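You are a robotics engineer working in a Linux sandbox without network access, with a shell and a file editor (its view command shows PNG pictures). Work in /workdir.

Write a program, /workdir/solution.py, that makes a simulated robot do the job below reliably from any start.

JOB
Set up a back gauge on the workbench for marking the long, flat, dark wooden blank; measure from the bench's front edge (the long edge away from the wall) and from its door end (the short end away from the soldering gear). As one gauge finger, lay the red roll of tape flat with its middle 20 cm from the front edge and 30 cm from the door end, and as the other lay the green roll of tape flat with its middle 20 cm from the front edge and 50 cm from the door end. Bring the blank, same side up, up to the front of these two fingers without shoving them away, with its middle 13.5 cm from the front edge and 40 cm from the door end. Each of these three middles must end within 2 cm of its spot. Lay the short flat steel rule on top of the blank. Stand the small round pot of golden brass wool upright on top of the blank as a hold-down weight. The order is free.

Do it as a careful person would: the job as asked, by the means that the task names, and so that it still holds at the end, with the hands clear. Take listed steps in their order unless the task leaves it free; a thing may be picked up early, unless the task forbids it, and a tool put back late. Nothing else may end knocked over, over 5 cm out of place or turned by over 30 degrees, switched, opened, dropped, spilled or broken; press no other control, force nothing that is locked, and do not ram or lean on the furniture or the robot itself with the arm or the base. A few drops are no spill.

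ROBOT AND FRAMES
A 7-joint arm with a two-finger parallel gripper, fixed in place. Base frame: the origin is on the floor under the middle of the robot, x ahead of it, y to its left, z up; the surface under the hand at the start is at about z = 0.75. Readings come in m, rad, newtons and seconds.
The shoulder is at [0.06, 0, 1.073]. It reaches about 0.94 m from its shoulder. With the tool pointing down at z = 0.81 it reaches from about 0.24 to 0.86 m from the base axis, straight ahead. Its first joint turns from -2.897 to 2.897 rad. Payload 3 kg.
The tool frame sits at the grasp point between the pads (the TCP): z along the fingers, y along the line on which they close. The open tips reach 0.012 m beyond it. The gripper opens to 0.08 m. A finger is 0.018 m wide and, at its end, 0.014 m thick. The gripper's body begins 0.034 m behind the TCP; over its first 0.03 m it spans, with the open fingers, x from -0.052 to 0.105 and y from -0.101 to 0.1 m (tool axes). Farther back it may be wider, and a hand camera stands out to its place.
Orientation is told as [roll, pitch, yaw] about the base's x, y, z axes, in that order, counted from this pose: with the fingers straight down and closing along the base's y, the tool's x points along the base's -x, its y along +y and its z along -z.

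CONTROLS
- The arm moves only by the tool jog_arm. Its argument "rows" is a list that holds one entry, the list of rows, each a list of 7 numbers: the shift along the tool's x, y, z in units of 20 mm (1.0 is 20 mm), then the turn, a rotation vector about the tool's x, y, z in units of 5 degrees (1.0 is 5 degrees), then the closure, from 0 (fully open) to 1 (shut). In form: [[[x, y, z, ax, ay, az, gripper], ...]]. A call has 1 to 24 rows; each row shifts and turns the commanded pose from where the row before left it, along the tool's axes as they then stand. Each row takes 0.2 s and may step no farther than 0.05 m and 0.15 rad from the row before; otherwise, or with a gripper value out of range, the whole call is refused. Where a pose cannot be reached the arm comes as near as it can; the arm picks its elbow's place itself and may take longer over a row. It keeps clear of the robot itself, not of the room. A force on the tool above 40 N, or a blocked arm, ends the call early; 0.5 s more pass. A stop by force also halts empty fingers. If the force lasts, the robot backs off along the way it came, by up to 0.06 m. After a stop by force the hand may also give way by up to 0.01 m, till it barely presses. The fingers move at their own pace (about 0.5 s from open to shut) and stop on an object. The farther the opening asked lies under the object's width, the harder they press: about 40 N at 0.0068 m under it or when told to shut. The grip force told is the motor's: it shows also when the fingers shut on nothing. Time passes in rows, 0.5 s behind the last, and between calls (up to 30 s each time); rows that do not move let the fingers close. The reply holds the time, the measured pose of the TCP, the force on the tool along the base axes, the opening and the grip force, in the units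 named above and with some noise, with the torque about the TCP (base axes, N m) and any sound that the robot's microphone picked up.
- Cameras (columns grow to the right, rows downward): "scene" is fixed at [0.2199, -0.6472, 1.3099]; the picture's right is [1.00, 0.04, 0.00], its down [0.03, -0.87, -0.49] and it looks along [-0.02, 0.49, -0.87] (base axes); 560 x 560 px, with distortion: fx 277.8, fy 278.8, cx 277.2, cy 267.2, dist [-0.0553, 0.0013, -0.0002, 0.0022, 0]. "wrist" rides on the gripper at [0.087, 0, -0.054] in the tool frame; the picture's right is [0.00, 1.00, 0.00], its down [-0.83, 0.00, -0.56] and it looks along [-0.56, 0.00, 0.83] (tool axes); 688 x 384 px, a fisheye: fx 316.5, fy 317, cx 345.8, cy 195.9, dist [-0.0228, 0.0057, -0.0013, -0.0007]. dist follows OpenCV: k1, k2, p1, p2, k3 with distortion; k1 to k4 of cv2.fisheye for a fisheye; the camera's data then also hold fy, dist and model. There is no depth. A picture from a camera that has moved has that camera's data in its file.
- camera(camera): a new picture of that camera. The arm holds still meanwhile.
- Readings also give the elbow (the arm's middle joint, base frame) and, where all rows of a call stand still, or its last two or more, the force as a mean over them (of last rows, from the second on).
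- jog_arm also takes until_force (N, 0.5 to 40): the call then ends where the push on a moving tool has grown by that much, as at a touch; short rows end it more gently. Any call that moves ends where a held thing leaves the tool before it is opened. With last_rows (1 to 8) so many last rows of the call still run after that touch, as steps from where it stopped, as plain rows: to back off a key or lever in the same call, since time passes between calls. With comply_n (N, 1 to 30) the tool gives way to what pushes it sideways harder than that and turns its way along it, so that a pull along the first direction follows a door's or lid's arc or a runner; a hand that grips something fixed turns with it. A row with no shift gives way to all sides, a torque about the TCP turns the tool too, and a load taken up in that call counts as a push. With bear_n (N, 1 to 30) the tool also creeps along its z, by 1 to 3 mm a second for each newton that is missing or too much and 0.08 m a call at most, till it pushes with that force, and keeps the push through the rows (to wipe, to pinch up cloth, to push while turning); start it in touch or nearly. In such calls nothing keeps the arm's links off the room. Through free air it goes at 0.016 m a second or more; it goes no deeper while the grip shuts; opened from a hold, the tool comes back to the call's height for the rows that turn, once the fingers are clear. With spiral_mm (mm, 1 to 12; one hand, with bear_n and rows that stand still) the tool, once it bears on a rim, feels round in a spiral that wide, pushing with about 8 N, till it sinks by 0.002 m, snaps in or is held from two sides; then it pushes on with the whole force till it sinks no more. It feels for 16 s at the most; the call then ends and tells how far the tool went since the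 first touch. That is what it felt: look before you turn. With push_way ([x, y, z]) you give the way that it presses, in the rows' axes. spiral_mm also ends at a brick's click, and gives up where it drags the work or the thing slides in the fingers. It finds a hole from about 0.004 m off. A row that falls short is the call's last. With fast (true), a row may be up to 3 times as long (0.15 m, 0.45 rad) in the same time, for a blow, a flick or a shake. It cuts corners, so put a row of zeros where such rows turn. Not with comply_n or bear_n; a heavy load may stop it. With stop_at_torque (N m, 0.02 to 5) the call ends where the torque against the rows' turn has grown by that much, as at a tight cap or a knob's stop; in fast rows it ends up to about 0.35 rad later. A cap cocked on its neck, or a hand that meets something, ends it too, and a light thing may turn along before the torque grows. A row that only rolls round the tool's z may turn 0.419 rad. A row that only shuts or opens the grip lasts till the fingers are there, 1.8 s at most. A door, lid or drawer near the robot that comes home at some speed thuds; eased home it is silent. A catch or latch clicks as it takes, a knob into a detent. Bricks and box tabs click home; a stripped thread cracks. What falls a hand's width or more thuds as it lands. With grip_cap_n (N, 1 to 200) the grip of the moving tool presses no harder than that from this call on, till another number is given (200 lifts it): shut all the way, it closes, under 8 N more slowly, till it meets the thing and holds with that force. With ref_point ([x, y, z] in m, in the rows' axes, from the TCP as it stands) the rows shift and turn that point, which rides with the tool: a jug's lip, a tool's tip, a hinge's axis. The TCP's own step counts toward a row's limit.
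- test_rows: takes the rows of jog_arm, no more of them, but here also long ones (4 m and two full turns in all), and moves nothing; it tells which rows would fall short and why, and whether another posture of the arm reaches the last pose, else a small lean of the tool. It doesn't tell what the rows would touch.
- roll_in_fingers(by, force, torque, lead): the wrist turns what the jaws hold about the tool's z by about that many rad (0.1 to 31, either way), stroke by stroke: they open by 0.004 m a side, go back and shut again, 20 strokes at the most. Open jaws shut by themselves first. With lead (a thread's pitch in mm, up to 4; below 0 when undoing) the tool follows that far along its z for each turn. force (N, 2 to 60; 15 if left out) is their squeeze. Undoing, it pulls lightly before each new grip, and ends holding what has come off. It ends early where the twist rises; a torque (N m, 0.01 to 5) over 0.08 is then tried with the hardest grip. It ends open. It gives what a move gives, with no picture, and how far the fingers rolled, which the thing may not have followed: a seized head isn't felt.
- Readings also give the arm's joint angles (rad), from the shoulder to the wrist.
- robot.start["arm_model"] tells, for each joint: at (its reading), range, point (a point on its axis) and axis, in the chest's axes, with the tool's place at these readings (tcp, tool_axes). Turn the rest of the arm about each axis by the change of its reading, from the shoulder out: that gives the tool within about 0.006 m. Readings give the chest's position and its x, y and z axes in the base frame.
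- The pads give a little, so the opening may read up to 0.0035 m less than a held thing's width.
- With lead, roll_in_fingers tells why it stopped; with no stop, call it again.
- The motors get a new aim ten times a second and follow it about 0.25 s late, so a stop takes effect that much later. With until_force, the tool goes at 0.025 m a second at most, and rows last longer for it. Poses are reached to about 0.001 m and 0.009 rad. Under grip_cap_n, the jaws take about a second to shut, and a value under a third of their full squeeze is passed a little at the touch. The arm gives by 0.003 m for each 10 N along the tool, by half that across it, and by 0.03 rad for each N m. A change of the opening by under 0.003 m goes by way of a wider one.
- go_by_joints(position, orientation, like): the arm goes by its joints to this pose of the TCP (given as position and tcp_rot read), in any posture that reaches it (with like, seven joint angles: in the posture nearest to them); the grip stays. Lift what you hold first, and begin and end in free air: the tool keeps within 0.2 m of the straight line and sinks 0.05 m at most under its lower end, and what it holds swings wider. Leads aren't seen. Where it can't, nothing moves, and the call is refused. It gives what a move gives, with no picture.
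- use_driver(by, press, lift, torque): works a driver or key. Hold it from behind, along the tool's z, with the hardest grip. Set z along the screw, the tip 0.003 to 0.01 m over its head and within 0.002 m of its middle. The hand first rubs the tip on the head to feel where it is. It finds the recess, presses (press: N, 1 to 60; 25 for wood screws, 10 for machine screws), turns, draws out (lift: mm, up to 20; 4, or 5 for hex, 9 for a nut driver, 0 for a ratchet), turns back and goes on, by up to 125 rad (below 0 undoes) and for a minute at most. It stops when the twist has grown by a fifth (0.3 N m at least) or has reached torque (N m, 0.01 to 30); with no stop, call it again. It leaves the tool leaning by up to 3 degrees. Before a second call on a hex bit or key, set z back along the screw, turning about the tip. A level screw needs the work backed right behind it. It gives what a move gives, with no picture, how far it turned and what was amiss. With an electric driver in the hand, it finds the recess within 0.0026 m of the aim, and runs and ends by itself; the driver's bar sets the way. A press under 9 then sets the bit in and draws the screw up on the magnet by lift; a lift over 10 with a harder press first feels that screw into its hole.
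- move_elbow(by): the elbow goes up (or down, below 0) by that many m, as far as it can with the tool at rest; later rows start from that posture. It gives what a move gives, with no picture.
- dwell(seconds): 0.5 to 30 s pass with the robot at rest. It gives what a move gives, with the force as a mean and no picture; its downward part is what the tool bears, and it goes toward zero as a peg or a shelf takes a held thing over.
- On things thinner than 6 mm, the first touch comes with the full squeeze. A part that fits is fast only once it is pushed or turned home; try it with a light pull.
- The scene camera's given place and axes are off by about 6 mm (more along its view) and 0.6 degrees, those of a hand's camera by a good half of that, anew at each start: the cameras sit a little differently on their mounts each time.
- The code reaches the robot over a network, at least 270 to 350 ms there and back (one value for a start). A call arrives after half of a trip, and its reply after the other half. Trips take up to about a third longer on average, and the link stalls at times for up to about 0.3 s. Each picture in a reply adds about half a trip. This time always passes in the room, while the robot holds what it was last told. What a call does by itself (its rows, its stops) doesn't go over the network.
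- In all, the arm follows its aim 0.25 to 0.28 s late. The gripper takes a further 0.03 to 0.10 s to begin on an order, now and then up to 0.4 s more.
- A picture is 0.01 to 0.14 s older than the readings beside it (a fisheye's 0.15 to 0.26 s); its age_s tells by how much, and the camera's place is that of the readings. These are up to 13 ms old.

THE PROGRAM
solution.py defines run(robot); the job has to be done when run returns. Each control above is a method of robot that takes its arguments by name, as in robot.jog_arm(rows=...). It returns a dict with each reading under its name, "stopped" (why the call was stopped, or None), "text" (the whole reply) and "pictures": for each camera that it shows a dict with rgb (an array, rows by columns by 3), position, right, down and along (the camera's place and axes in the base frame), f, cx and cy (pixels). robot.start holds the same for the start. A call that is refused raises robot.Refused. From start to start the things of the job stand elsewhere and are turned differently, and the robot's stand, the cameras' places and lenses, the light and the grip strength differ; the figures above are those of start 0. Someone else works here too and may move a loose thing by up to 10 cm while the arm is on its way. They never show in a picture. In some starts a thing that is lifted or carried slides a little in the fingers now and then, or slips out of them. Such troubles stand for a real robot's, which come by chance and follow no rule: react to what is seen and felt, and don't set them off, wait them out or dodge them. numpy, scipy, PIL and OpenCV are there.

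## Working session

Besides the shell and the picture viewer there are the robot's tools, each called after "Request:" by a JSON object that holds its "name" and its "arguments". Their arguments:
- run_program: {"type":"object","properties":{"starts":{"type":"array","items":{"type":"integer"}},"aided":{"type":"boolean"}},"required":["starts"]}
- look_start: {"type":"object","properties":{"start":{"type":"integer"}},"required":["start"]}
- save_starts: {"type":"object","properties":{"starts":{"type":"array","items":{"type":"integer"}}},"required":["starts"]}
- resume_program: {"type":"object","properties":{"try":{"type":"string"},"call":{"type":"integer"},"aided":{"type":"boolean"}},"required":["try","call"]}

Start 0 reads:
time: 0.0
position: [0.3539, -0.4148, 1.0362]
tcp_rot: [0.0, 0.0, 0.0]
wrist_force: [-0.3, -0.3, -0.2]
ft_torque: [0.05, -0.01, 0.03]
finger_gap: 0.0801
finger_force: 0.1
joint angles: [-0.925, -0.077, -0.03, 2.255, -0.003, 0.963, -0.953]
elbow: [0.0916, -0.0475, 1.3935]
chest position: [-0.0, -0.0001, 1.0731]
chest axes: [[1.0, 0.0, 0.0], [0.0, 1.0, 0.0], [0.0, 0.0, 1.0]]
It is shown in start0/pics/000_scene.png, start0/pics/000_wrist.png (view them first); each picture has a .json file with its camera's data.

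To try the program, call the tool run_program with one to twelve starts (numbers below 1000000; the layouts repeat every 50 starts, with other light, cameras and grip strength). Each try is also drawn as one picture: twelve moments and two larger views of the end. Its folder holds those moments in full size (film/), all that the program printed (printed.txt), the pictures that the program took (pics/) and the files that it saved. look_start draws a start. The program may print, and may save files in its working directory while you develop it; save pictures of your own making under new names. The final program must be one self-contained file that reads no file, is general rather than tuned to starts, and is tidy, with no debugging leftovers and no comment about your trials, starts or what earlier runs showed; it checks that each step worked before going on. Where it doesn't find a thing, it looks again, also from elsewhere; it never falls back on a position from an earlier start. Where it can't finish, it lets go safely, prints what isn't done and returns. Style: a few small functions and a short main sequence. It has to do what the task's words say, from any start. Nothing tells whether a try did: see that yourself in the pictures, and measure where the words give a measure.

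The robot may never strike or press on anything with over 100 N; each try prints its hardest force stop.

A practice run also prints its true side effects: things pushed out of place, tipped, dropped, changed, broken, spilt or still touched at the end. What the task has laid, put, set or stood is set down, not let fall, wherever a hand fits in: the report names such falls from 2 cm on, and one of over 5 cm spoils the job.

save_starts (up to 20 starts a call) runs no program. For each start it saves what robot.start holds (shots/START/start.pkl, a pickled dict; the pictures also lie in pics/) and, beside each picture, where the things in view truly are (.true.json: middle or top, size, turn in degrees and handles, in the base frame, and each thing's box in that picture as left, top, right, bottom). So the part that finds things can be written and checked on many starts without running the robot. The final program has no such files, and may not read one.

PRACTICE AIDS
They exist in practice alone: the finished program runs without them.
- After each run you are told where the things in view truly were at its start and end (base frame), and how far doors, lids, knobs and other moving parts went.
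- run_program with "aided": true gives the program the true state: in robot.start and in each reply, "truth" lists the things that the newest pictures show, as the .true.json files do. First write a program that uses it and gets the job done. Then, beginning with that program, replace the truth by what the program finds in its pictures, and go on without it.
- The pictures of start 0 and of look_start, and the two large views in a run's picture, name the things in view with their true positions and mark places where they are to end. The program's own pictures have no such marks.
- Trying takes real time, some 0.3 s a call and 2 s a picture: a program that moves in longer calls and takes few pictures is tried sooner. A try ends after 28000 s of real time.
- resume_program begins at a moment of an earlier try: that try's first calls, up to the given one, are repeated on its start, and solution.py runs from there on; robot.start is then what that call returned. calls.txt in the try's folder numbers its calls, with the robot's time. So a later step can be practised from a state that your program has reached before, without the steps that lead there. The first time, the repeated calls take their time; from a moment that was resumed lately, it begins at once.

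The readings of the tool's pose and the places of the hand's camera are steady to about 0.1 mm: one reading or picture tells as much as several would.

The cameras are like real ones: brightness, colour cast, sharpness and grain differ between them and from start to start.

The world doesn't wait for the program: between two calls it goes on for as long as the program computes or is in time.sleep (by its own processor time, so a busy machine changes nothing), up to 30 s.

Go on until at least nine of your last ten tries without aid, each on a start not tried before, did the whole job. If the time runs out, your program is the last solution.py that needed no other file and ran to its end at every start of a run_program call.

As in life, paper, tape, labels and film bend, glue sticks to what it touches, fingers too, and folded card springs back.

```bash
cd /workdir; ls -laR . | head -50; cat start0/pics/*.json; nproc; free -g; python3 -c "import cv2, numpy, scipy; print(cv2.__version__, numpy.__version__, scipy.__version__)"
```

```text
.:
total 16
drwxr-xr-x  4 agent agent 4096 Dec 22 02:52 .
drwxr-xr-x 22 root  root  4096 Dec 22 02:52 ..
drwxr-xr-x  2 agent agent 4096 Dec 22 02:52 pics
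drwxr-xr-x  3 agent agent 4096 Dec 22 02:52 start0

./pics:
total 8
drwxr-xr-x 2 agent agent 4096 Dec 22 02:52 .
drwxr-xr-x 4 agent agent 4096 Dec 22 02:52 ..

./start0:
total 12
drwxr-xr-x 3 agent agent 4096 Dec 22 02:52 .
drwxr-xr-x 4 agent agent 4096 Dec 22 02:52 ..
drwxr-xr-x 2 agent agent 4096 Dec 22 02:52 pics

./start0/pics:
total 748
drwxr-xr-x 2 agent agent   4096 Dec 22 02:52 .
drwxr-xr-x 3 agent agent   4096 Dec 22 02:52 ..
-rw-r--r-- 1 agent agent    276 Jan  1  1970 000_scene.json
-rw-r--r-- 1 agent agent 419668 Jan  1  1970 000_scene.png
-rw-r--r-- 1 agent agent    276 Jan  1  1970 000_wrist.json
-rw-r--r-- 1 agent agent 327284 Jan  1  1970 000_wrist.png
{"position": [0.2199, -0.6472, 1.3099], "right": [0.9994, 0.0351, 0.0], "down": [0.0306, -0.8727, -0.4873], "along": [-0.0171, 0.487, -0.8732], "f": 277.8, "cx": 277.2, "cy": 267.2, "fy": 278.8, "dist": [-0.0553, 0.0013, -0.0002, 0.0022, 0], "model": "radial", "age_s": 0.081}{"position": [0.2672, -0.4147, 1.0888], "right": [0.0005, 1.0, -0.0003], "down": [0.8266, -0.0003, 0.5627], "along": [0.5627, -0.0005, -0.8266], "f": 316.5, "cx": 345.8, "cy": 195.9, "fy": 317.0, "dist": [-0.0228, 0.0057, -0.0013, -0.0007], "model": "fisheye", "age_s": 0.239}2
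               total        used        free      shared  buff/cache   available
Mem:               3           0           3           0           0           3
Swap:              0           0           0
4.12.0 2.3.5 1.16.1
```

View /workdir/start0/pics/000_scene.png

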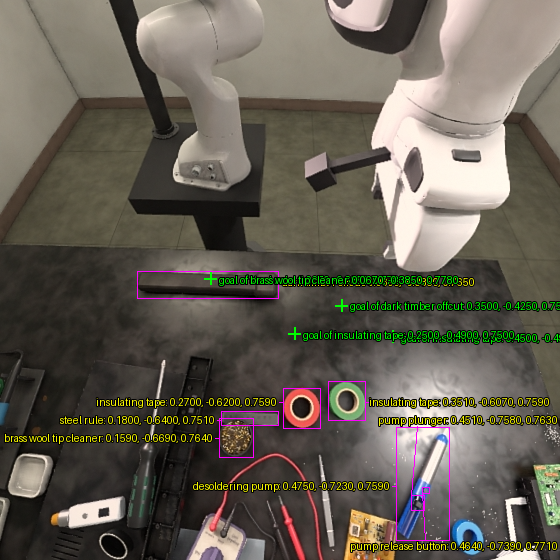

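View /workdir/start0/pics/000_wrist.png

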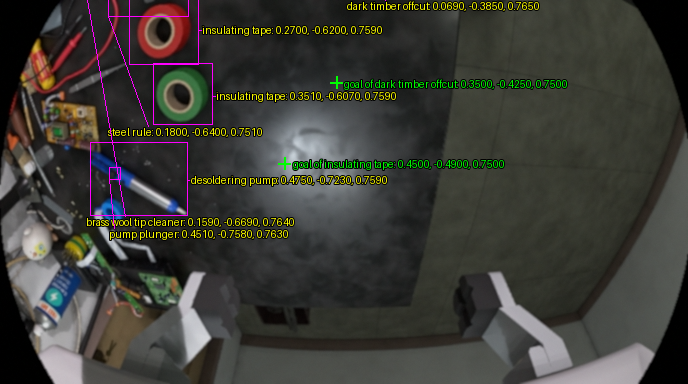

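Request:
{"name": "save_starts", "arguments": {"starts": [0,1,2,3,4,5,6,7,8,9,10,11,12,13,14,15,16,17,18,19]}}

```text
shots/0: start.pkl, pics/000_scene.true.json, pics/000_wrist.true.json
shots/1: start.pkl, pics/000_scene.true.json, pics/000_wrist.true.json
shots/2: start.pkl, pics/000_scene.true.json, pics/000_wrist.true.json
shots/3: start.pkl, pics/000_scene.true.json, pics/000_wrist.true.json
shots/4: start.pkl, pics/000_scene.true.json, pics/000_wrist.true.json
shots/5: start.pkl, pics/000_scene.true.json, pics/000_wrist.true.json
shots/6: start.pkl, pics/000_scene.true.json, pics/000_wrist.true.json
shots/7: start.pkl, pics/000_scene.true.json, pics/000_wrist.true.json
shots/8: start.pkl, pics/000_scene.true.json, pics/000_wrist.true.json
shots/9: start.pkl, pics/000_scene.true.json, pics/000_wrist.true.json
shots/10: start.pkl, pics/000_scene.true.json, pics/000_wrist.true.json
shots/11: start.pkl, pics/000_scene.true.json, pics/000_wrist.true.json
shots/12: start.pkl, pics/000_scene.true.json, pics/000_wrist.true.json
shots/13: start.pkl, pics/000_scene.true.json, pics/000_wrist.true.json
shots/14: start.pkl, pics/000_scene.true.json, pics/000_wrist.true.json
shots/15: start.pkl, pics/000_scene.true.json, pics/000_wrist.true.json
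shots/16: start.pkl, pics/000_scene.true.json, pics/000_wrist.true.json
shots/17: start.pkl, pics/000_scene.true.json, pics/000_wrist.true.json
shots/18: start.pkl, pics/000_scene.true.json, pics/000_wrist.true.json
shots/19: start.pkl, pics/000_scene.true.json, pics/000_wrist.true.json
```

Request:
{"name": "look_start", "arguments": {"start": 1}}

```text
time: 0.0
position: [0.3681, -0.0782, 1.0577]
tcp_rot: [0.0, 0.0, 0.0]
wrist_force: [0.3, -0.5, 0.5]
ft_torque: [-0.01, 0.02, 0.01]
finger_gap: 0.0801
finger_force: 0.0
joint angles: [-0.042, -0.747, -0.197, 2.766, -0.148, 1.117, -0.12]
elbow: [-0.0937, -0.012, 1.3598]
chest position: [-0.0, -0.0002, 1.0728]
chest axes: [[1.0, -0.0002, 0.0], [0.0002, 1.0, 0.0], [0.0, 0.0, 1.0]]
pictures: runs/002_start1/pics/000_scene.png, runs/002_start1/pics/000_wrist.png
```

```bash
cd /workdir; ls -R shots/0 runs; cat shots/0/pics/000_scene.true.json; echo; cat shots/0/pics/000_wrist.true.json; python3 -c "
import pickle
d=pickle.load(open('shots/0/start.pkl','rb'))
for k,v in d.items():
    if k=='pictures':
        for c,p in v.items(): print(c,{a:(b if a!='rgb' else b.shape) for a,b in p.items()})
    else: print(k,':',v)
"
```

```text
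runs:
002_start1

runs/002_start1:
pics

runs/002_start1/pics:
000_scene.json
000_scene.png
000_wrist.json
000_wrist.png

shots/0:
pics
start.pkl

shots/0/pics:
000_scene.json
000_scene.png
000_scene.true.json
000_wrist.json
000_wrist.png
000_wrist.true.json
{"time_s": 0.0, "things": [{"name": "insulating tape", "centre": [0.27, -0.62, 0.759], "size": [0.062, 0.062, 0.019], "yaw": -180.0, "tilt": 0, "foot_top_z": [0.75, 0.769], "box": [283, 388, 320, 428]}, {"name": "workbench front", "top": [0.23, -0.42, 0.75], "size": [1.0, 0.24], "yaw": -180.0}, {"name": "insulating tape", "centre": [0.351, -0.607, 0.759], "size": [0.062, 0.062, 0.019], "yaw": -174.0, "tilt": 0, "foot_top_z": [0.75, 0.769], "box": [328, 381, 365, 420]}, {"name": "dark timber offcut", "centre": [0.069, -0.385, 0.765], "size": [0.303, 0.055, 0.03], "yaw": -180.0, "tilt": 0, "foot_top_z": [0.75, 0.78], "box": [137, 271, 278, 298]}, {"name": "steel rule", "centre": [0.18, -0.64, 0.751], "size": [0.1, 0.018, 0.001], "yaw": 180.0, "tilt": 0, "foot_top_z": [0.75, 0.751], "box": [221, 411, 278, 425]}, {"name": "brass wool tip cleaner", "centre": [0.159, -0.669, 0.764], "size": [0.056, 0.056, 0.026], "yaw": -101.0, "tilt": 1, "foot_top_z": [0.75, 0.777], "box": [219, 418, 253, 457]}, {"name": "desoldering pump", "centre": [0.475, -0.723, 0.759], "size": [0.182, 0.019, 0.019], "yaw": -125.0, "tilt": 0, "foot_top_z": [0.75, 0.769], "box": [396, 427, 449, 540]}, {"name": "pump release button", "centre": [0.464, -0.739, 0.771], "moves": "slides", "axis": [0.0, 0.0, -1.0], "now": -0.0, "shut_open": [0.0, 0.002], "box": [422, 487, 429, 493]}, {"name": "pump plunger", "centre": [0.451, -0.758, 0.763], "moves": "slides", "axis": [0.57, 0.82, 0.0], "now": 0.034, "shut_open": [0.0, 0.036], "box": [411, 495, 424, 510]}]}
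{"time_s": 0.0, "things": [{"name": "insulating tape", "centre": [0.27, -0.62, 0.759], "size": [0.062, 0.062, 0.019], "yaw": -180.0, "tilt": 0, "foot_top_z": [0.75, 0.769], "box": [129, -5, 198, 64]}, {"name": "workbench front", "top": [0.23, -0.42, 0.75], "size": [1.0, 0.24], "yaw": -180.0}, {"name": "insulating tape", "centre": [0.351, -0.607, 0.759], "size": [0.062, 0.062, 0.019], "yaw": -174.0, "tilt": 0, "foot_top_z": [0.75, 0.769], "box": [153, 63, 212, 124]}, {"name": "dark timber offcut", "centre": [0.069, -0.385, 0.765], "size": [0.303, 0.055, 0.03], "yaw": -180.0, "tilt": 0, "foot_top_z": [0.75, 0.78], "box": [347, -155, 424, -31]}, {"name": "steel rule", "centre": [0.18, -0.64, 0.751], "size": [0.1, 0.018, 0.001], "yaw": 180.0, "tilt": 0, "foot_top_z": [0.75, 0.751], "box": [108, -87, 188, 16]}, {"name": "brass wool tip cleaner", "centre": [0.159, -0.669, 0.764], "size": [0.056, 0.056, 0.026], "yaw": -101.0, "tilt": 1, "foot_top_z": [0.75, 0.777], "box": [86, -85, 165, -6]}, {"name": "desoldering pump", "centre": [0.475, -0.723, 0.759], "size": [0.182, 0.019, 0.019], "yaw": -125.0, "tilt": 0, "foot_top_z": [0.75, 0.769], "box": [90, 142, 187, 215]}, {"name": "pump release button", "centre": [0.464, -0.739, 0.771], "moves": "slides", "axis": [0.0, 0.0, -1.0], "now": -0.0, "shut_open": [0.0, 0.002]}, {"name": "pump plunger", "centre": [0.451, -0.758, 0.763], "moves": "slides", "axis": [0.57, 0.82, 0.0], "now": 0.034, "shut_open": [0.0, 0.036], "box": [109, 167, 120, 179]}]}stopped : None
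text : time: 0.0
position: [0.3539, -0.4148, 1.0362]
tcp_rot: [0.0, 0.0, 0.0]
wrist_force: [-0.3, -0.3, -0.2]
ft_torque: [0.05, -0.01, 0.03]
finger_gap: 0.0801
finger_force: 0.1
joint angles: [-0.925, -0.077, -0.03, 2.255, -0.003, 0.963, -0.953]
elbow: [0.0916, -0.0475, 1.3935]
chest position: [-0.0, -0.0001, 1.0731]
chest axes: [[1.0, 0.0, 0.0], [0.0, 1.0, 0.0], [0.0, 0.0, 1.0]]
time : 0.0
position : [0.3539, -0.4148, 1.0362]
tcp_rot : [0.0, 0.0, 0.0]
wrist_force : [-0.3, -0.3, -0.2]
ft_torque : [0.05, -0.01, 0.03]
finger_gap : 0.0801
finger_force : 0.1
joint angles : [-0.925, -0.077, -0.03, 2.255, -0.003, 0.963, -0.953]
elbow : [0.0916, -0.0475, 1.3935]
chest position : [-0.0, -0.0001, 1.0731]
chest axes : [[1.0, 0.0, 0.0], [0.0, 1.0, 0.0], [0.0, 0.0, 1.0]]
scene {'position': array([ 0.2199, -0.6472,  1.3099]), 'right': array([0.9994, 0.0351, 0.    ]), 'down': array([ 0.0306, -0.8727, -0.4873]), 'along': array([-0.0171,  0.487 , -0.8732]), 'f': 277.8, 'cx': 277.2, 'cy': 267.2, 'fy': 278.8, 'dist': array([-0.0553,  0.0013, -0.0002,  0.0022,  0.    ]), 'model': 'radial', 'age_s': 0.081, 'rgb': (560, 560, 3)}
wrist {'position': array([ 0.2672, -0.4147,  1.0888]), 'right': array([ 5.e-04,  1.e+00, -3.e-04]), 'down': array([ 8.266e-01, -3.000e-04,  5.627e-01]), 'along': array([ 5.627e-01, -5.000e-04, -8.266e-01]), 'f': 316.5, 'cx': 345.8, 'cy': 195.9, 'fy': 317.0, 'dist': array([-0.0228,  0.0057, -0.0013, -0.0007]), 'model': 'fisheye', 'age_s': 0.239, 'rgb': (384, 688, 3)}
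arm_model : {'at': [-0.92468, -0.07732, -0.02932, 2.25479, -0.00279, 0.96395, -0.95243], 'range': [[-2.86234, 2.86234], [-1.72788, 1.72788], [-2.86234, 2.86234], [0.10472, 3.03687], [-2.86234, 2.86234], [-0.57596, 3.12414], [-3.64774, 2.07694]], 'point': [[0.06, 0.0, 0.0], [0.06, 0.0, 0.0], [0.0453, 0.0195, 0.3151], [0.0929, -0.0476, 0.3214], [0.3028, -0.3431, 0.1702], [0.3028, -0.3431, 0.1702], [0.3539, -0.4148, 0.0632]], 'axis': [[0.0, 0.0, 1.0], [0.7984, 0.6021, 0.0], [-0.0465, 0.0617, 0.997], [0.8157, 0.5784, 0.0023], [0.4762, -0.6694, -0.5702], [0.8148, 0.5798, -0.0001], [0.0, -0.0001, -1.0]], 'slides': [False, False, False, False, False, False, False], 'tcp': [0.3539, -0.4148, -0.0368], 'tool_axes': [[-1.0, -0.0001, 0.0], [-0.0001, 1.0, -0.0001], [0.0, -0.0001, -1.0]]}
```

View /workdir/runs/002_start1/pics/000_scene.png

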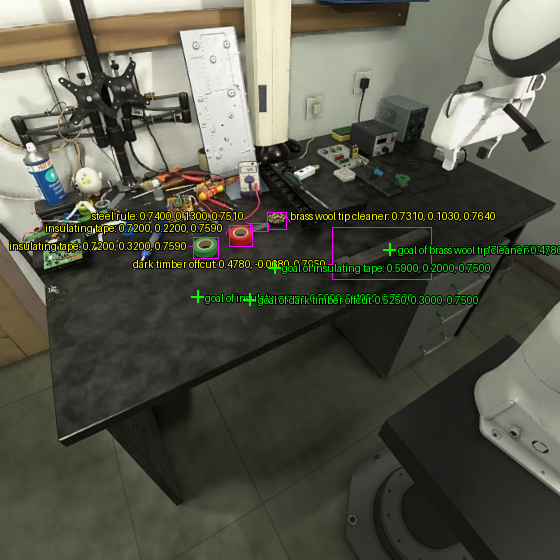

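View /workdir/runs/002_start1/pics/000_wrist.png

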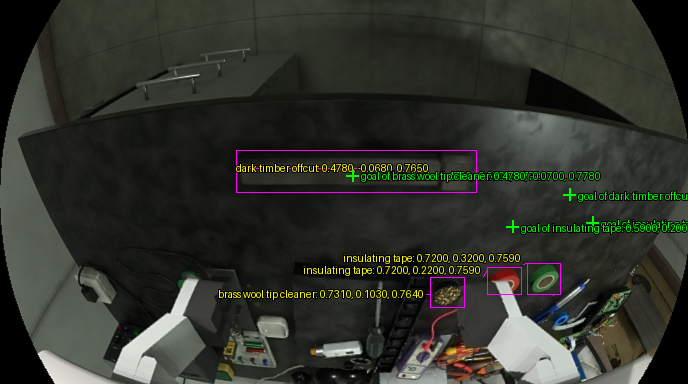

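Request:
{"name": "save_starts", "arguments": {"starts": [20,21,22,23,24,25,26,27,28,29]}}

```text
shots/20: start.pkl, pics/000_scene.true.json, pics/000_wrist.true.json
shots/21: start.pkl, pics/000_scene.true.json, pics/000_wrist.true.json
shots/22: start.pkl, pics/000_scene.true.json, pics/000_wrist.true.json
shots/23: start.pkl, pics/000_scene.true.json, pics/000_wrist.true.json
shots/24: start.pkl, pics/000_scene.true.json, pics/000_wrist.true.json
shots/25: start.pkl, pics/000_scene.true.json, pics/000_wrist.true.json
shots/26: start.pkl, pics/000_scene.true.json, pics/000_wrist.true.json
shots/27: start.pkl, pics/000_scene.true.json, pics/000_wrist.true.json
shots/28: start.pkl, pics/000_scene.true.json, pics/000_wrist.true.json
shots/29: start.pkl, pics/000_scene.true.json, pics/000_wrist.true.json
```

```bash
cd /workdir; mkdir -p dev; cat > dev/mont.py <<'E'
import pickle,cv2,numpy as np,json
for g in range(0,30,6):
    ims=[]
    for s in range(g,g+6):
        d=pickle.load(open(f'shots/{s}/start.pkl','rb'))
        im=d['pictures']['scene']['rgb'][...,::-1].copy()
        cv2.putText(im,str(s),(5,25),0,0.9,(0,255,255),2)
        ims.append(cv2.resize(im,(560,560)))
    cv2.imwrite(f'dev/scene_{g}.png',np.vstack([np.hstack(ims[:3]),np.hstack(ims[3:])]))
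np.set_printoptions(precision=3,suppress=True,linewidth=200)
for s in range(30):
    d=pickle.load(open(f'shots/{s}/start.pkl','rb'))
    p=d['pictures']['scene'];w=d['pictures']['wrist']
    print(s,d['position'],d['tcp_rot'],'cam',p['position'],p['along'],p['f'],p['rgb'].shape,w['rgb'].shape,w['f'],w['model'],w['position']-d['position'],w['along'])
    T={}
    for c in('scene','wrist'):
        for t in json.load(open(f'shots/{s}/pics/000_{c}.true.json'))['things']:
            T[(t['name'],str(t.get('centre',t.get('top'))))]=t
    for t in T.values():
        if 'moves' in t: continue
        print('    ',t['name'],t.get('centre',t.get('top')),t.get('size'),t.get('yaw'))
E
python3 dev/mont.py
```

```text
0 [0.3539, -0.4148, 1.0362] [0.0, 0.0, 0.0] cam [ 0.22  -0.647  1.31 ] [-0.017  0.487 -0.873] 277.8 (560, 560, 3) (384, 688, 3) 316.5 fisheye [-0.087  0.     0.053] [ 0.563 -0.001 -0.827]
     insulating tape [0.27, -0.62, 0.759] [0.062, 0.062, 0.019] -180.0
     workbench front [0.23, -0.42, 0.75] [1.0, 0.24] -180.0
     insulating tape [0.351, -0.607, 0.759] [0.062, 0.062, 0.019] -174.0
     dark timber offcut [0.069, -0.385, 0.765] [0.303, 0.055, 0.03] -180.0
     steel rule [0.18, -0.64, 0.751] [0.1, 0.018, 0.001] 180.0
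     brass wool tip cleaner [0.159, -0.669, 0.764] [0.056, 0.056, 0.026] -101.0
     desoldering pump [0.475, -0.723, 0.759] [0.182, 0.019, 0.019] -125.0
1 [0.3681, -0.0782, 1.0577] [0.0, 0.0, 0.0] cam [0.054 0.498 1.311] [ 0.642 -0.365 -0.674] 335.3 (560, 560, 3) (384, 688, 3) 316.5 fisheye [-0.086  0.     0.053] [ 0.56   0.    -0.829]
     insulating tape [0.72, 0.22, 0.759] [0.062, 0.062, 0.019] -90.0
     workbench front [0.52, 0.18, 0.75] [1.0, 0.24] -90.0
     insulating tape [0.72, 0.32, 0.759] [0.062, 0.062, 0.019] -90.0
     dark timber offcut [0.478, -0.068, 0.765] [0.303, 0.055, 0.03] -90.0
     steel rule [0.74, 0.13, 0.751] [0.1, 0.018, 0.001] -90.0
     brass wool tip cleaner [0.731, 0.103, 0.764] [0.056, 0.056, 0.026] 110.0
2 [0.4221, 0.1904, 1.0261] [0.0, 0.0, 0.0] cam [ 0.403 -0.646  1.311] [ 0.463  0.624 -0.629] 270.8 (560, 560, 3) (384, 688, 3) 316.5 fisheye [-0.087  0.     0.052] [ 0.562  0.001 -0.827]
     insulating tape [0.691, 0.177, 0.759] [0.062, 0.062, 0.019] 76.0
     workbench front [0.47, 0.13, 0.75] [1.0, 0.24] -90.0
     insulating tape [0.658, 0.263, 0.759] [0.062, 0.062, 0.019] 84.0
     dark timber offcut [0.434, 0.051, 0.765] [0.303, 0.055, 0.03] -90.0
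     steel rule [0.69, 0.08, 0.751] [0.1, 0.018, 0.001] -90.0
     brass wool tip cleaner [0.72, 0.064, 0.764] [0.056, 0.056, 0.026] 103.0
3 [0.1306, 0.5308, 1.0404] [0.002, 0.0, 0.002] cam [0.398 0.648 1.31 ] [-0.3   -0.388 -0.871] 303.4 (560, 560, 3) (384, 688, 3) 316.5 fisheye [-0.086 -0.     0.053] [ 0.562  0.001 -0.827]
     insulating tape [0.353, 0.685, 0.759] [0.062, 0.062, 0.019] 143.0
     workbench front [0.24, 0.495, 0.75] [1.0, 0.24] -45.0
     insulating tape [0.283, 0.736, 0.759] [0.062, 0.062, 0.019] -45.0
     dark timber offcut [0.235, 0.411, 0.765] [0.303, 0.055, 0.03] -45.0
     steel rule [0.431, 0.615, 0.751] [0.1, 0.018, 0.001] -45.0
     brass wool tip cleaner [0.429, 0.603, 0.764] [0.056, 0.056, 0.026] -68.0
4 [0.2362, 0.3063, 1.0097] [0.0, 0.0, 0.0] cam [0.398 0.647 1.303] [-0.308 -0.441 -0.843] 268.8 (560, 560, 3) (384, 688, 3) 316.5 fisheye [-0.087  0.     0.052] [ 0.561  0.    -0.828]
     insulating tape [0.389, 0.629, 0.759] [0.062, 0.062, 0.019] -45.0
     workbench front [0.276, 0.46, 0.75] [1.0, 0.24] -45.0
     insulating tape [0.318, 0.7, 0.759] [0.062, 0.062, 0.019] -45.0
     dark timber offcut [0.519, 0.118, 0.765] [0.303, 0.055, 0.03] -45.0
     steel rule [0.467, 0.58, 0.751] [0.1, 0.018, 0.001] -45.0
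     brass wool tip cleaner [0.488, 0.516, 0.764] [0.056, 0.056, 0.026] -45.0
5 [0.2351, 0.4723, 1.0631] [0.0, 0.0, 0.002] cam [0.22  0.648 1.31 ] [-0.09  -0.341 -0.936] 278.2 (560, 560, 3) (384, 688, 3) 316.5 fisheye [-0.087  0.     0.052] [ 0.561  0.    -0.828]
     insulating tape [0.353, 0.665, 0.759] [0.062, 0.062, 0.019] -45.0
     workbench front [0.24, 0.495, 0.75] [1.0, 0.24] -45.0
     insulating tape [0.295, 0.729, 0.759] [0.062, 0.062, 0.019] -145.0
     dark timber offcut [0.432, 0.221, 0.765] [0.303, 0.055, 0.03] -45.0
     steel rule [0.431, 0.615, 0.751] [0.1, 0.018, 0.001] -45.0
     brass wool tip cleaner [0.44, 0.621, 0.764] [0.056, 0.056, 0.026] -105.0
     player front panel [0.565, 0.597, 0.789] [0.355, 0.04, 0.018] 40.0
6 [0.2502, 0.3801, 0.9917] [0.0, 0.0, 0.0] cam [0.051 0.647 1.302] [ 0.218 -0.485 -0.847] 277.2 (560, 560, 3) (384, 688, 3) 316.5 fisheye [-0.087  0.     0.053] [ 0.562 -0.001 -0.827]
     insulating tape [0.38, 0.57, 0.759] [0.062, 0.062, 0.019] 0.0
     workbench front [0.42, 0.37, 0.75] [1.0, 0.24] 0.0
     insulating tape [0.28, 0.57, 0.759] [0.062, 0.062, 0.019] 0.0
     dark timber offcut [0.743, 0.363, 0.765] [0.303, 0.055, 0.03] 0.0
     steel rule [0.47, 0.59, 0.751] [0.1, 0.018, 0.001] 0.0
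     brass wool tip cleaner [0.503, 0.519, 0.763] [0.056, 0.056, 0.026] -3.0
     desoldering pump [0.175, 0.673, 0.759] [0.182, 0.019, 0.019] 55.0
     steel tweezers [0.342, 0.703, 0.751] [0.125, 0.01, 0.005] -83.0
     blown fuse [0.28, 0.738, 0.756] [0.02, 0.005, 0.005] 76.0
7 [0.4151, 0.3757, 0.9809] [0.0, 0.0, 0.0] cam [0.05  0.5   1.302] [ 0.071  0.044 -0.997] 250.8 (560, 560, 3) (384, 688, 3) 316.5 fisheye [-0.087 -0.     0.053] [ 0.562  0.    -0.827]
     insulating tape [0.368, 0.622, 0.759] [0.062, 0.062, 0.019] -113.0
     workbench front [0.24, 0.424, 0.75] [1.0, 0.24] -45.0
     insulating tape [0.283, 0.665, 0.759] [0.062, 0.062, 0.019] -45.0
     dark timber offcut [0.504, 0.169, 0.765] [0.303, 0.055, 0.03] -45.0
     steel rule [0.431, 0.545, 0.751] [0.1, 0.018, 0.001] -45.0
     brass wool tip cleaner [0.453, 0.481, 0.764] [0.056, 0.056, 0.026] -45.0
     player front panel [0.565, 0.526, 0.789] [0.355, 0.04, 0.018] 40.0
     large cross screwdriver [0.564, 0.46, 0.795] [0.24, 0.034, 0.029] -133.0
     player top cover [0.641, 0.472, 0.765] [0.22, 0.34, 0.03] -50.0
     red lead plug [0.555, 0.614, 0.789] [0.009, 0.029, 0.014] -68.0
     black lead plug [0.548, 0.631, 0.789] [0.009, 0.029, 0.014] -68.0
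     white vape [0.697, 0.483, 0.791] [0.108, 0.027, 0.022] -31.0
     oval cap [0.681, 0.543, 0.792] [0.046, 0.024, 0.024] -67.0
     multimeter [0.607, 0.655, 0.787] [0.066, 0.13, 0.032] -68.0
     soldering iron [0.758, 0.256, 0.789] [0.191, 0.016, 0.016] 45.0
8 [0.4654, 0.1828, 0.9941] [0.0, 0.0, 0.0] cam [0.22  0.647 1.302] [-0.031 -0.495 -0.868] 259.6 (560, 560, 3) (384, 688, 3) 316.5 fisheye [-0.086 -0.     0.052] [ 0.563 -0.    -0.826]
     insulating tape [0.3, 0.623, 0.759] [0.062, 0.062, 0.019] -88.0
     workbench front [0.205, 0.46, 0.75] [1.0, 0.24] -45.0
     insulating tape [0.247, 0.7, 0.759] [0.062, 0.062, 0.019] -45.0
     dark timber offcut [0.248, 0.383, 0.765] [0.303, 0.055, 0.03] -45.0
     steel rule [0.361, 0.533, 0.751] [0.1, 0.018, 0.001] 45.0
     brass wool tip cleaner [0.408, 0.563, 0.764] [0.056, 0.056, 0.026] 51.0
     soldering iron [0.723, 0.292, 0.789] [0.191, 0.016, 0.016] 45.0
     solder reel [0.752, 0.218, 0.761] [0.069, 0.048, 0.023] 45.0
     iron stand [0.731, 0.3, 0.779] [0.06, 0.198, 0.057] -45.0
     player top cover [0.606, 0.507, 0.765] [0.22, 0.34, 0.03] -50.0
     cleaning dish [0.73, 0.402, 0.76] [0.06, 0.06, 0.02] -45.0
     large cross screwdriver [0.529, 0.495, 0.795] [0.24, 0.034, 0.029] -133.0
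     iron cord [0.822, 0.155, 0.755] None None
     player front panel [0.53, 0.562, 0.789] [0.355, 0.04, 0.018] 40.0
     white vape [0.662, 0.518, 0.791] [0.108, 0.027, 0.022] -31.0
9 [0.478, 0.2265, 0.9802] [0.0, 0.0, 0.002] cam [0.05  0.501 1.302] [ 0.067  0.167 -0.984] 250.8 (560, 560, 3) (384, 688, 3) 316.5 fisheye [-0.087  0.     0.053] [ 0.563 -0.001 -0.827]
     insulating tape [0.361, 0.685, 0.759] [0.062, 0.062, 0.019] -9.0
     workbench front [0.24, 0.495, 0.75] [1.0, 0.24] -45.0
     insulating tape [0.283, 0.736, 0.759] [0.062, 0.062, 0.019] -45.0
     dark timber offcut [0.505, 0.218, 0.765] [0.303, 0.055, 0.03] -45.0
     steel rule [0.431, 0.616, 0.751] [0.1, 0.018, 0.001] -45.0
     brass wool tip cleaner [0.452, 0.552, 0.764] [0.056, 0.056, 0.026] -45.0
     soldering iron [0.758, 0.327, 0.789] [0.191, 0.016, 0.016] 45.0
     solder reel [0.787, 0.253, 0.761] [0.069, 0.048, 0.023] 45.0
     iron stand [0.766, 0.335, 0.779] [0.06, 0.198, 0.057] -45.0
     player top cover [0.641, 0.543, 0.765] [0.22, 0.34, 0.03] -50.0
     large cross screwdriver [0.564, 0.531, 0.795] [0.24, 0.034, 0.029] -133.0
     cleaning dish [0.765, 0.437, 0.76] [0.06, 0.06, 0.02] -45.0
     player front panel [0.565, 0.597, 0.789] [0.355, 0.04, 0.018] 40.0
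     white vape [0.697, 0.554, 0.791] [0.108, 0.027, 0.022] -31.0
     iron cord [0.857, 0.19, 0.755] None None
10 [0.1469, 0.4177, 1.0628] [0.0, 0.0, 0.0] cam [0.398 0.498 1.31 ] [-0.31  -0.347 -0.885] 271.6 (560, 560, 3) (384, 688, 3) 316.5 fisheye [-0.087 -0.     0.053] [ 0.563  0.    -0.827]
     insulating tape [0.363, 0.616, 0.759] [0.062, 0.062, 0.019] -139.0
     workbench front [0.24, 0.424, 0.75] [1.0, 0.24] -45.0
     insulating tape [0.283, 0.665, 0.759] [0.062, 0.062, 0.019] -45.0
     dark timber offcut [0.579, 0.12, 0.765] [0.303, 0.055, 0.03] -45.0
     steel rule [0.431, 0.545, 0.751] [0.1, 0.018, 0.001] -45.0
     brass wool tip cleaner [0.425, 0.512, 0.764] [0.056, 0.056, 0.026] 135.0
11 [0.449, 0.3344, 0.9659] [0.0, 0.0, 0.0] cam [0.05  0.649 1.309] [ 0.045 -0.211 -0.977] 250.8 (560, 560, 3) (384, 688, 3) 316.5 fisheye [-0.087  0.     0.052] [ 0.562 -0.001 -0.827]
     insulating tape [0.318, 0.629, 0.759] [0.062, 0.062, 0.019] -45.0
     workbench front [0.205, 0.46, 0.75] [1.0, 0.24] -45.0
     insulating tape [0.255, 0.694, 0.759] [0.062, 0.062, 0.019] 114.0
     dark timber offcut [0.193, 0.388, 0.765] [0.303, 0.055, 0.03] -45.0
     steel rule [0.396, 0.58, 0.751] [0.1, 0.018, 0.001] -45.0
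     brass wool tip cleaner [0.39, 0.542, 0.764] [0.056, 0.056, 0.026] 37.0
     large cross screwdriver [0.529, 0.495, 0.795] [0.24, 0.034, 0.029] -133.0
     player top cover [0.606, 0.507, 0.765] [0.22, 0.34, 0.03] -50.0
     player front panel [0.53, 0.562, 0.789] [0.355, 0.04, 0.018] 40.0
     soldering iron [0.723, 0.292, 0.789] [0.191, 0.016, 0.016] 45.0
     white vape [0.662, 0.518, 0.791] [0.108, 0.027, 0.022] -31.0
     iron stand [0.731, 0.3, 0.779] [0.06, 0.198, 0.057] -45.0
     cleaning dish [0.73, 0.402, 0.76] [0.06, 0.06, 0.02] -45.0
     oval cap [0.645, 0.578, 0.792] [0.046, 0.024, 0.024] -67.0
     red lead plug [0.52, 0.65, 0.789] [0.009, 0.029, 0.014] -68.0
     solder reel [0.752, 0.218, 0.761] [0.069, 0.048, 0.023] 45.0
12 [0.4144, 0.0749, 1.0609] [0.0, 0.0, 0.0] cam [0.051 0.499 1.469] [ 0.17  -0.224 -0.96 ] 250.8 (560, 560, 3) (384, 688, 3) 316.5 fisheye [-0.087  0.     0.052] [ 0.562 -0.001 -0.827]
     insulating tape [0.389, 0.629, 0.759] [0.062, 0.062, 0.019] -45.0
     workbench front [0.276, 0.46, 0.75] [1.0, 0.24] -45.0
     insulating tape [0.308, 0.674, 0.759] [0.062, 0.062, 0.019] 10.0
     dark timber offcut [0.436, 0.198, 0.765] [0.303, 0.055, 0.03] -45.0
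     steel rule [0.467, 0.58, 0.751] [0.1, 0.018, 0.001] -45.0
     brass wool tip cleaner [0.487, 0.574, 0.764] [0.056, 0.056, 0.026] 29.0
13 [0.1886, 0.411, 0.9985] [0.0, 0.0, 0.0] cam [0.397 0.645 1.298] [-0.273 -0.439 -0.856] 319.0 (560, 560, 3) (384, 688, 3) 316.5 fisheye [-0.086 -0.     0.052] [ 0.564 -0.    -0.826]
     insulating tape [0.336, 0.593, 0.759] [0.062, 0.062, 0.019] -111.0
     workbench front [0.24, 0.424, 0.75] [1.0, 0.24] -45.0
     insulating tape [0.283, 0.665, 0.759] [0.062, 0.062, 0.019] -45.0
     dark timber offcut [0.326, 0.279, 0.765] [0.303, 0.055, 0.03] -45.0
     steel rule [0.431, 0.545, 0.751] [0.1, 0.018, 0.001] -45.0
     brass wool tip cleaner [0.418, 0.515, 0.764] [0.056, 0.056, 0.026] -41.0
     player front panel [0.565, 0.527, 0.789] [0.355, 0.04, 0.018] 40.0
14 [0.1236, 0.3706, 0.9599] [0.0, 0.0, 0.0] cam [0.398 0.648 1.31 ] [-0.327 -0.385 -0.863] 320.6 (560, 560, 3) (384, 688, 3) 316.5 fisheye [-0.087 -0.     0.053] [ 0.562 -0.    -0.827]
     insulating tape [0.305, 0.64, 0.759] [0.062, 0.062, 0.019] 49.0
     workbench front [0.205, 0.46, 0.75] [1.0, 0.24] -45.0
     insulating tape [0.247, 0.7, 0.759] [0.062, 0.062, 0.019] -45.0
     dark timber offcut [0.45, 0.179, 0.765] [0.303, 0.055, 0.03] -45.0
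     steel rule [0.396, 0.58, 0.751] [0.1, 0.018, 0.001] -45.0
     brass wool tip cleaner [0.426, 0.59, 0.764] [0.056, 0.056, 0.026] 39.0
15 [0.0343, 0.5145, 1.024] [0.0, 0.0, 0.0] cam [0.398 0.499 1.309] [-0.285 -0.09  -0.954] 250.8 (560, 560, 3) (384, 688, 3) 316.5 fisheye [-0.086 -0.     0.052] [ 0.563  0.001 -0.826]
     insulating tape [0.336, 0.656, 0.759] [0.062, 0.062, 0.019] 11.0
     workbench front [0.24, 0.495, 0.75] [1.0, 0.24] -45.0
     insulating tape [0.283, 0.736, 0.759] [0.062, 0.062, 0.019] -45.0
     dark timber offcut [0.609, 0.234, 0.765] [0.303, 0.055, 0.03] -45.0
     steel rule [0.431, 0.615, 0.751] [0.1, 0.018, 0.001] -45.0
     brass wool tip cleaner [0.465, 0.621, 0.764] [0.056, 0.056, 0.026] -49.0
16 [-0.0937, 0.4644, 1.0614] [0.0, 0.0, 0.0] cam [0.22  0.648 1.462] [-0.068 -0.25  -0.966] 319.9 (560, 560, 3) (384, 688, 3) 316.5 fisheye [-0.087  0.     0.052] [ 0.562 -0.001 -0.827]
     insulating tape [0.318, 0.559, 0.759] [0.062, 0.062, 0.019] -45.0
     workbench front [0.205, 0.389, 0.75] [1.0, 0.24] -45.0
     insulating tape [0.273, 0.64, 0.759] [0.062, 0.062, 0.019] -68.0
     dark timber offcut [0.31, 0.21, 0.765] [0.303, 0.055, 0.03] -45.0
     steel rule [0.396, 0.509, 0.751] [0.1, 0.018, 0.001] -45.0
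     brass wool tip cleaner [0.417, 0.446, 0.764] [0.056, 0.056, 0.026] -45.0
17 [0.5244, -0.0331, 1.0502] [0.0, 0.0, 0.0] cam [0.402 0.647 1.47 ] [ 0.332 -0.46  -0.824] 284.9 (560, 560, 3) (384, 688, 3) 316.5 fisheye [-0.086  0.     0.052] [ 0.562  0.001 -0.827]
     insulating tape [0.675, 0.185, 0.759] [0.062, 0.062, 0.019] 58.0
     workbench front [0.47, 0.13, 0.75] [1.0, 0.24] -90.0
     insulating tape [0.64, 0.286, 0.759] [0.062, 0.062, 0.019] -78.0
     dark timber offcut [0.5, -0.086, 0.765] [0.303, 0.055, 0.03] -90.0
     steel rule [0.69, 0.08, 0.751] [0.1, 0.018, 0.001] -90.0
     brass wool tip cleaner [0.699, 0.076, 0.764] [0.056, 0.056, 0.026] -146.0
     player front panel [0.772, -0.028, 0.789] [0.355, 0.04, 0.018] -5.0
     large cross screwdriver [0.724, -0.074, 0.795] [0.24, 0.034, 0.029] -178.0
     player top cover [0.787, -0.12, 0.765] [0.22, 0.34, 0.03] -95.0
     red lead plug [0.827, 0.042, 0.789] [0.009, 0.029, 0.014] -113.0
     black lead plug [0.834, 0.058, 0.789] [0.009, 0.029, 0.014] -113.0
     white vape [0.835, -0.152, 0.791] [0.108, 0.027, 0.022] -76.0
     oval cap [0.865, -0.098, 0.792] [0.046, 0.024, 0.024] -112.0
     soldering iron [0.718, -0.355, 0.789] [0.191, 0.016, 0.016] 0.0
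18 [0.4871, 0.0399, 1.0565] [0.0, 0.0, 0.0] cam [0.051 0.647 1.462] [ 0.128 -0.429 -0.894] 250.8 (560, 560, 3) (384, 688, 3) 316.5 fisheye [-0.086  0.     0.052] [ 0.562 -0.001 -0.827]
     insulating tape [0.354, 0.594, 0.759] [0.062, 0.062, 0.019] -45.0
     workbench front [0.24, 0.424, 0.75] [1.0, 0.24] -45.0
     insulating tape [0.284, 0.646, 0.759] [0.062, 0.062, 0.019] 69.0
     dark timber offcut [0.482, 0.071, 0.765] [0.303, 0.055, 0.03] -45.0
     steel rule [0.407, 0.57, 0.751] [0.1, 0.018, 0.001] 43.0
     brass wool tip cleaner [0.453, 0.481, 0.763] [0.056, 0.056, 0.026] -45.0
     soldering iron [0.758, 0.256, 0.789] [0.191, 0.016, 0.016] 45.0
     solder reel [0.787, 0.182, 0.761] [0.069, 0.048, 0.023] 45.0
19 [0.2242, 0.3233, 1.0633] [0.0, 0.0, 0.002] cam [0.219 0.647 1.302] [-0.129 -0.496 -0.859] 262.4 (560, 560, 3) (384, 688, 3) 316.5 fisheye [-0.087  0.     0.053] [ 0.562  0.002 -0.827]
     insulating tape [0.357, 0.62, 0.759] [0.062, 0.062, 0.019] -62.0
     workbench front [0.24, 0.424, 0.75] [1.0, 0.24] -45.0
     insulating tape [0.283, 0.665, 0.759] [0.062, 0.062, 0.019] -45.0
     dark timber offcut [0.413, 0.218, 0.765] [0.303, 0.055, 0.03] -45.0
     steel rule [0.431, 0.545, 0.751] [0.1, 0.018, 0.001] -45.0
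     brass wool tip cleaner [0.452, 0.481, 0.764] [0.056, 0.056, 0.026] -45.0
20 [-0.0254, 0.4669, 0.963] [0.0, 0.0, 0.0] cam [0.398 0.647 1.303] [-0.334 -0.474 -0.814] 280.9 (560, 560, 3) (384, 688, 3) 316.5 fisheye [-0.086  0.     0.052] [ 0.564 -0.    -0.826]
     insulating tape [0.27, 0.598, 0.759] [0.062, 0.062, 0.019] -122.0
     workbench front [0.17, 0.424, 0.75] [1.0, 0.24] -45.0
     insulating tape [0.212, 0.665, 0.759] [0.062, 0.062, 0.019] -45.0
     dark timber offcut [0.462, 0.18, 0.765] [0.303, 0.055, 0.03] -45.0
     steel rule [0.35, 0.527, 0.751] [0.1, 0.018, 0.001] -131.0
     brass wool tip cleaner [0.382, 0.481, 0.763] [0.056, 0.056, 0.026] -45.0
21 [0.2759, 0.4773, 0.9748] [0.0, 0.0, 0.002] cam [0.399 0.649 1.309] [-0.193 -0.198 -0.961] 277.1 (560, 560, 3) (384, 688, 3) 316.5 fisheye [-0.087  0.     0.052] [ 0.562  0.001 -0.827]
     insulating tape [0.36, 0.687, 0.759] [0.062, 0.062, 0.019] 124.0
     workbench front [0.24, 0.495, 0.75] [1.0, 0.24] -45.0
     insulating tape [0.283, 0.736, 0.759] [0.062, 0.062, 0.019] -45.0
     dark timber offcut [0.622, 0.234, 0.765] [0.303, 0.055, 0.03] -45.0
     steel rule [0.431, 0.615, 0.751] [0.1, 0.018, 0.001] -45.0
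     brass wool tip cleaner [0.411, 0.595, 0.764] [0.056, 0.056, 0.026] 50.0
     player front panel [0.565, 0.597, 0.789] [0.355, 0.04, 0.018] 40.0
     large cross screwdriver [0.564, 0.531, 0.795] [0.24, 0.034, 0.029] -133.0
     red lead plug [0.555, 0.685, 0.789] [0.009, 0.029, 0.014] -68.0
     black lead plug [0.548, 0.702, 0.789] [0.009, 0.029, 0.014] -68.0
     steel tweezers [0.42, 0.786, 0.751] [0.125, 0.01, 0.005] -128.0
     player top cover [0.641, 0.543, 0.765] [0.22, 0.34, 0.03] -50.0
     red test probe [0.489, 0.778, 0.755] [0.1, 0.008, 0.01] -110.0
     red test lead [0.51, 0.786, 0.763] None None
22 [0.1577, 0.3578, 1.054] [0.0, 0.0, 0.0] cam [0.399 0.499 1.47 ] [-0.25  -0.165 -0.954] 336.4 (560, 560, 3) (384, 688, 3) 316.5 fisheye [-0.086  0.     0.052] [ 0.562 -0.001 -0.827]
     insulating tape [0.335, 0.653, 0.759] [0.062, 0.062, 0.019] -152.0
     workbench front [0.205, 0.46, 0.75] [1.0, 0.24] -45.0
     insulating tape [0.283, 0.731, 0.759] [0.062, 0.062, 0.019] -142.0
     dark timber offcut [0.176, 0.343, 0.765] [0.303, 0.055, 0.03] -45.0
     steel rule [0.396, 0.58, 0.751] [0.1, 0.018, 0.001] -45.0
     brass wool tip cleaner [0.414, 0.575, 0.764] [0.056, 0.056, 0.026] -128.0
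23 [0.2088, -0.4238, 0.9773] [0.0, 0.0, 0.0] cam [0.222 0.645 1.305] [ 0.309 -0.843 -0.44 ] 306.3 (560, 560, 3) (384, 688, 3) 316.5 fisheye [-0.087  0.     0.052] [ 0.562  0.    -0.827]
     insulating tape [0.665, -0.283, 0.759] [0.062, 0.062, 0.019] -135.0
     workbench front [0.495, -0.17, 0.75] [1.0, 0.24] -135.0
     insulating tape [0.717, -0.194, 0.759] [0.062, 0.062, 0.019] -124.0
     dark timber offcut [0.21, -0.341, 0.765] [0.303, 0.055, 0.03] -135.0
     steel rule [0.615, -0.361, 0.751] [0.1, 0.018, 0.001] -135.0
     brass wool tip cleaner [0.551, -0.382, 0.764] [0.056, 0.056, 0.026] -135.0
     soldering iron [0.327, -0.688, 0.789] [0.191, 0.016, 0.016] -45.0
     solder reel [0.253, -0.717, 0.761] [0.069, 0.048, 0.023] -45.0
     iron stand [0.335, -0.696, 0.779] [0.06, 0.198, 0.057] -135.0
     player top cover [0.542, -0.571, 0.765] [0.22, 0.34, 0.03] -140.0
     cleaning dish [0.437, -0.694, 0.76] [0.06, 0.06, 0.02] -135.0
     large cross screwdriver [0.531, -0.494, 0.795] [0.24, 0.034, 0.029] 137.0
     iron cord [0.19, -0.786, 0.755] None None
     player front panel [0.597, -0.495, 0.789] [0.355, 0.04, 0.018] -50.0
     white vape [0.554, -0.627, 0.791] [0.108, 0.027, 0.022] -121.0
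24 [0.2389, 0.3312, 1.0079] [0.0, 0.0, 0.0] cam [0.399 0.499 1.309] [-0.131 -0.115 -0.985] 250.8 (560, 560, 3) (384, 688, 3) 316.5 fisheye [-0.087  0.     0.053] [ 0.563 -0.    -0.826]
     insulating tape [0.318, 0.7, 0.759] [0.062, 0.062, 0.019] -45.0
     workbench front [0.205, 0.53, 0.75] [1.0, 0.24] -45.0
     insulating tape [0.247, 0.771, 0.759] [0.062, 0.062, 0.019] -45.0
     dark timber offcut [0.34, 0.284, 0.765] [0.303, 0.055, 0.03] -45.0
     steel rule [0.396, 0.651, 0.751] [0.1, 0.018, 0.001] -45.0
     brass wool tip cleaner [0.409, 0.655, 0.764] [0.056, 0.056, 0.026] 175.0
25 [0.2727, 0.4503, 1.0389] [0.0, 0.0, 0.0] cam [0.4   0.647 1.31 ] [-0.074 -0.434 -0.898] 288.6 (560, 560, 3) (384, 688, 3) 316.5 fisheye [-0.087 -0.     0.052] [ 0.563  0.    -0.827]
     insulating tape [0.67, 0.22, 0.759] [0.062, 0.062, 0.019] -90.0
     workbench front [0.47, 0.18, 0.75] [1.0, 0.24] -90.0
     insulating tape [0.67, 0.32, 0.759] [0.062, 0.062, 0.019] -90.0
     dark timber offcut [0.392, 0.131, 0.765] [0.303, 0.055, 0.03] -90.0
     steel rule [0.69, 0.13, 0.751] [0.1, 0.018, 0.001] -90.0
     brass wool tip cleaner [0.72, 0.115, 0.764] [0.056, 0.056, 0.026] -6.0
26 [0.4477, 0.1237, 0.9969] [0.0, 0.001, 0.002] cam [0.22  0.647 1.462] [ 0.07  -0.446 -0.892] 254.1 (560, 560, 3) (384, 688, 3) 316.5 fisheye [-0.086 -0.     0.052] [ 0.563  0.    -0.827]
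     insulating tape [0.353, 0.665, 0.759] [0.062, 0.062, 0.019] -45.0
     workbench front [0.24, 0.495, 0.75] [1.0, 0.24] -45.0
     insulating tape [0.283, 0.736, 0.759] [0.062, 0.062, 0.019] -45.0
     dark timber offcut [0.497, 0.134, 0.765] [0.303, 0.055, 0.03] -45.0
     steel rule [0.431, 0.615, 0.751] [0.1, 0.018, 0.001] -45.0
     brass wool tip cleaner [0.465, 0.625, 0.764] [0.056, 0.056, 0.026] -50.0
     soldering iron [0.758, 0.327, 0.789] [0.191, 0.016, 0.016] 45.0
     solder reel [0.787, 0.253, 0.761] [0.069, 0.048, 0.023] 45.0
     iron stand [0.766, 0.335, 0.779] [0.06, 0.198, 0.057] -45.0
27 [0.4528, -0.1738, 1.0352] [0.0, 0.0, 0.0] cam [0.053 0.647 1.311] [ 0.457 -0.529 -0.715] 282.8 (560, 560, 3) (384, 688, 3) 316.5 fisheye [-0.087  0.     0.052] [ 0.562 -0.001 -0.827]
     insulating tape [0.67, 0.27, 0.759] [0.062, 0.062, 0.019] -90.0
     workbench front [0.47, 0.23, 0.75] [1.0, 0.24] -90.0
     insulating tape [0.686, 0.353, 0.759] [0.062, 0.062, 0.019] -165.0
     dark timber offcut [0.421, -0.042, 0.765] [0.303, 0.055, 0.03] -90.0
     steel rule [0.69, 0.18, 0.751] [0.1, 0.018, 0.001] -90.0
     brass wool tip cleaner [0.719, 0.19, 0.764] [0.056, 0.056, 0.026] -85.0
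     soldering iron [0.717, -0.255, 0.789] [0.191, 0.016, 0.016] 0.0
     solder reel [0.686, -0.328, 0.761] [0.069, 0.048, 0.023] 0.0
     iron stand [0.729, -0.255, 0.779] [0.06, 0.198, 0.057] -90.0
     iron cord [0.69, -0.422, 0.755] None None
     cleaning dish [0.8, -0.182, 0.76] [0.06, 0.06, 0.02] -90.0
     player top cover [0.787, -0.02, 0.765] [0.22, 0.34, 0.03] -95.0
28 [0.3124, 0.3992, 1.0147] [0.0, 0.0, 0.0] cam [0.399 0.648 1.302] [-0.196 -0.302 -0.933] 276.5 (560, 560, 3) (384, 688, 3) 316.5 fisheye [-0.086 -0.     0.052] [ 0.561 -0.001 -0.828]
     insulating tape [0.283, 0.665, 0.759] [0.062, 0.062, 0.019] -45.0
     workbench front [0.17, 0.495, 0.75] [1.0, 0.24] -45.0
     insulating tape [0.212, 0.735, 0.759] [0.062, 0.062, 0.019] -45.0
     dark timber offcut [0.308, 0.331, 0.765] [0.303, 0.055, 0.03] -45.0
     steel rule [0.361, 0.615, 0.751] [0.1, 0.018, 0.001] -45.0
     brass wool tip cleaner [0.352, 0.563, 0.763] [0.056, 0.056, 0.026] 43.0
     player front panel [0.495, 0.597, 0.789] [0.355, 0.04, 0.018] 40.0
     large cross screwdriver [0.494, 0.531, 0.795] [0.24, 0.034, 0.029] -133.0
     player top cover [0.571, 0.542, 0.765] [0.22, 0.34, 0.03] -50.0
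     red lead plug [0.484, 0.685, 0.789] [0.009, 0.029, 0.014] -68.0
     white vape [0.627, 0.554, 0.791] [0.108, 0.027, 0.022] -31.0
     black lead plug [0.478, 0.702, 0.789] [0.009, 0.029, 0.014] -68.0
     soldering iron [0.688, 0.327, 0.789] [0.191, 0.016, 0.016] 45.0
     oval cap [0.61, 0.613, 0.792] [0.046, 0.024, 0.024] -67.0
29 [0.4694, 0.1223, 1.0366] [0.0, 0.0, 0.0] cam [ 0.221 -0.646  1.463] [ 0.109  0.658 -0.745] 335.7 (560, 560, 3) (384, 688, 3) 316.5 fisheye [-0.086  0.     0.053] [ 0.563  0.001 -0.827]
     insulating tape [0.67, 0.22, 0.759] [0.062, 0.062, 0.019] -90.0
     workbench front [0.47, 0.18, 0.75] [1.0, 0.24] -90.0
     insulating tape [0.67, 0.32, 0.759] [0.062, 0.062, 0.019] -90.0
     dark timber offcut [0.458, -0.164, 0.765] [0.303, 0.055, 0.03] -90.0
     steel rule [0.69, 0.13, 0.751] [0.1, 0.018, 0.001] -90.0
     brass wool tip cleaner [0.72, 0.095, 0.764] [0.056, 0.056, 0.026] -175.0
     player front panel [0.772, 0.022, 0.789] [0.355, 0.04, 0.018] -5.0
     large cross screwdriver [0.724, -0.024, 0.795] [0.24, 0.034, 0.029] -178.0
     red lead plug [0.827, 0.092, 0.789] [0.009, 0.029, 0.014] -113.0
     black lead plug [0.834, 0.108, 0.789] [0.009, 0.029, 0.014] -113.0
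```

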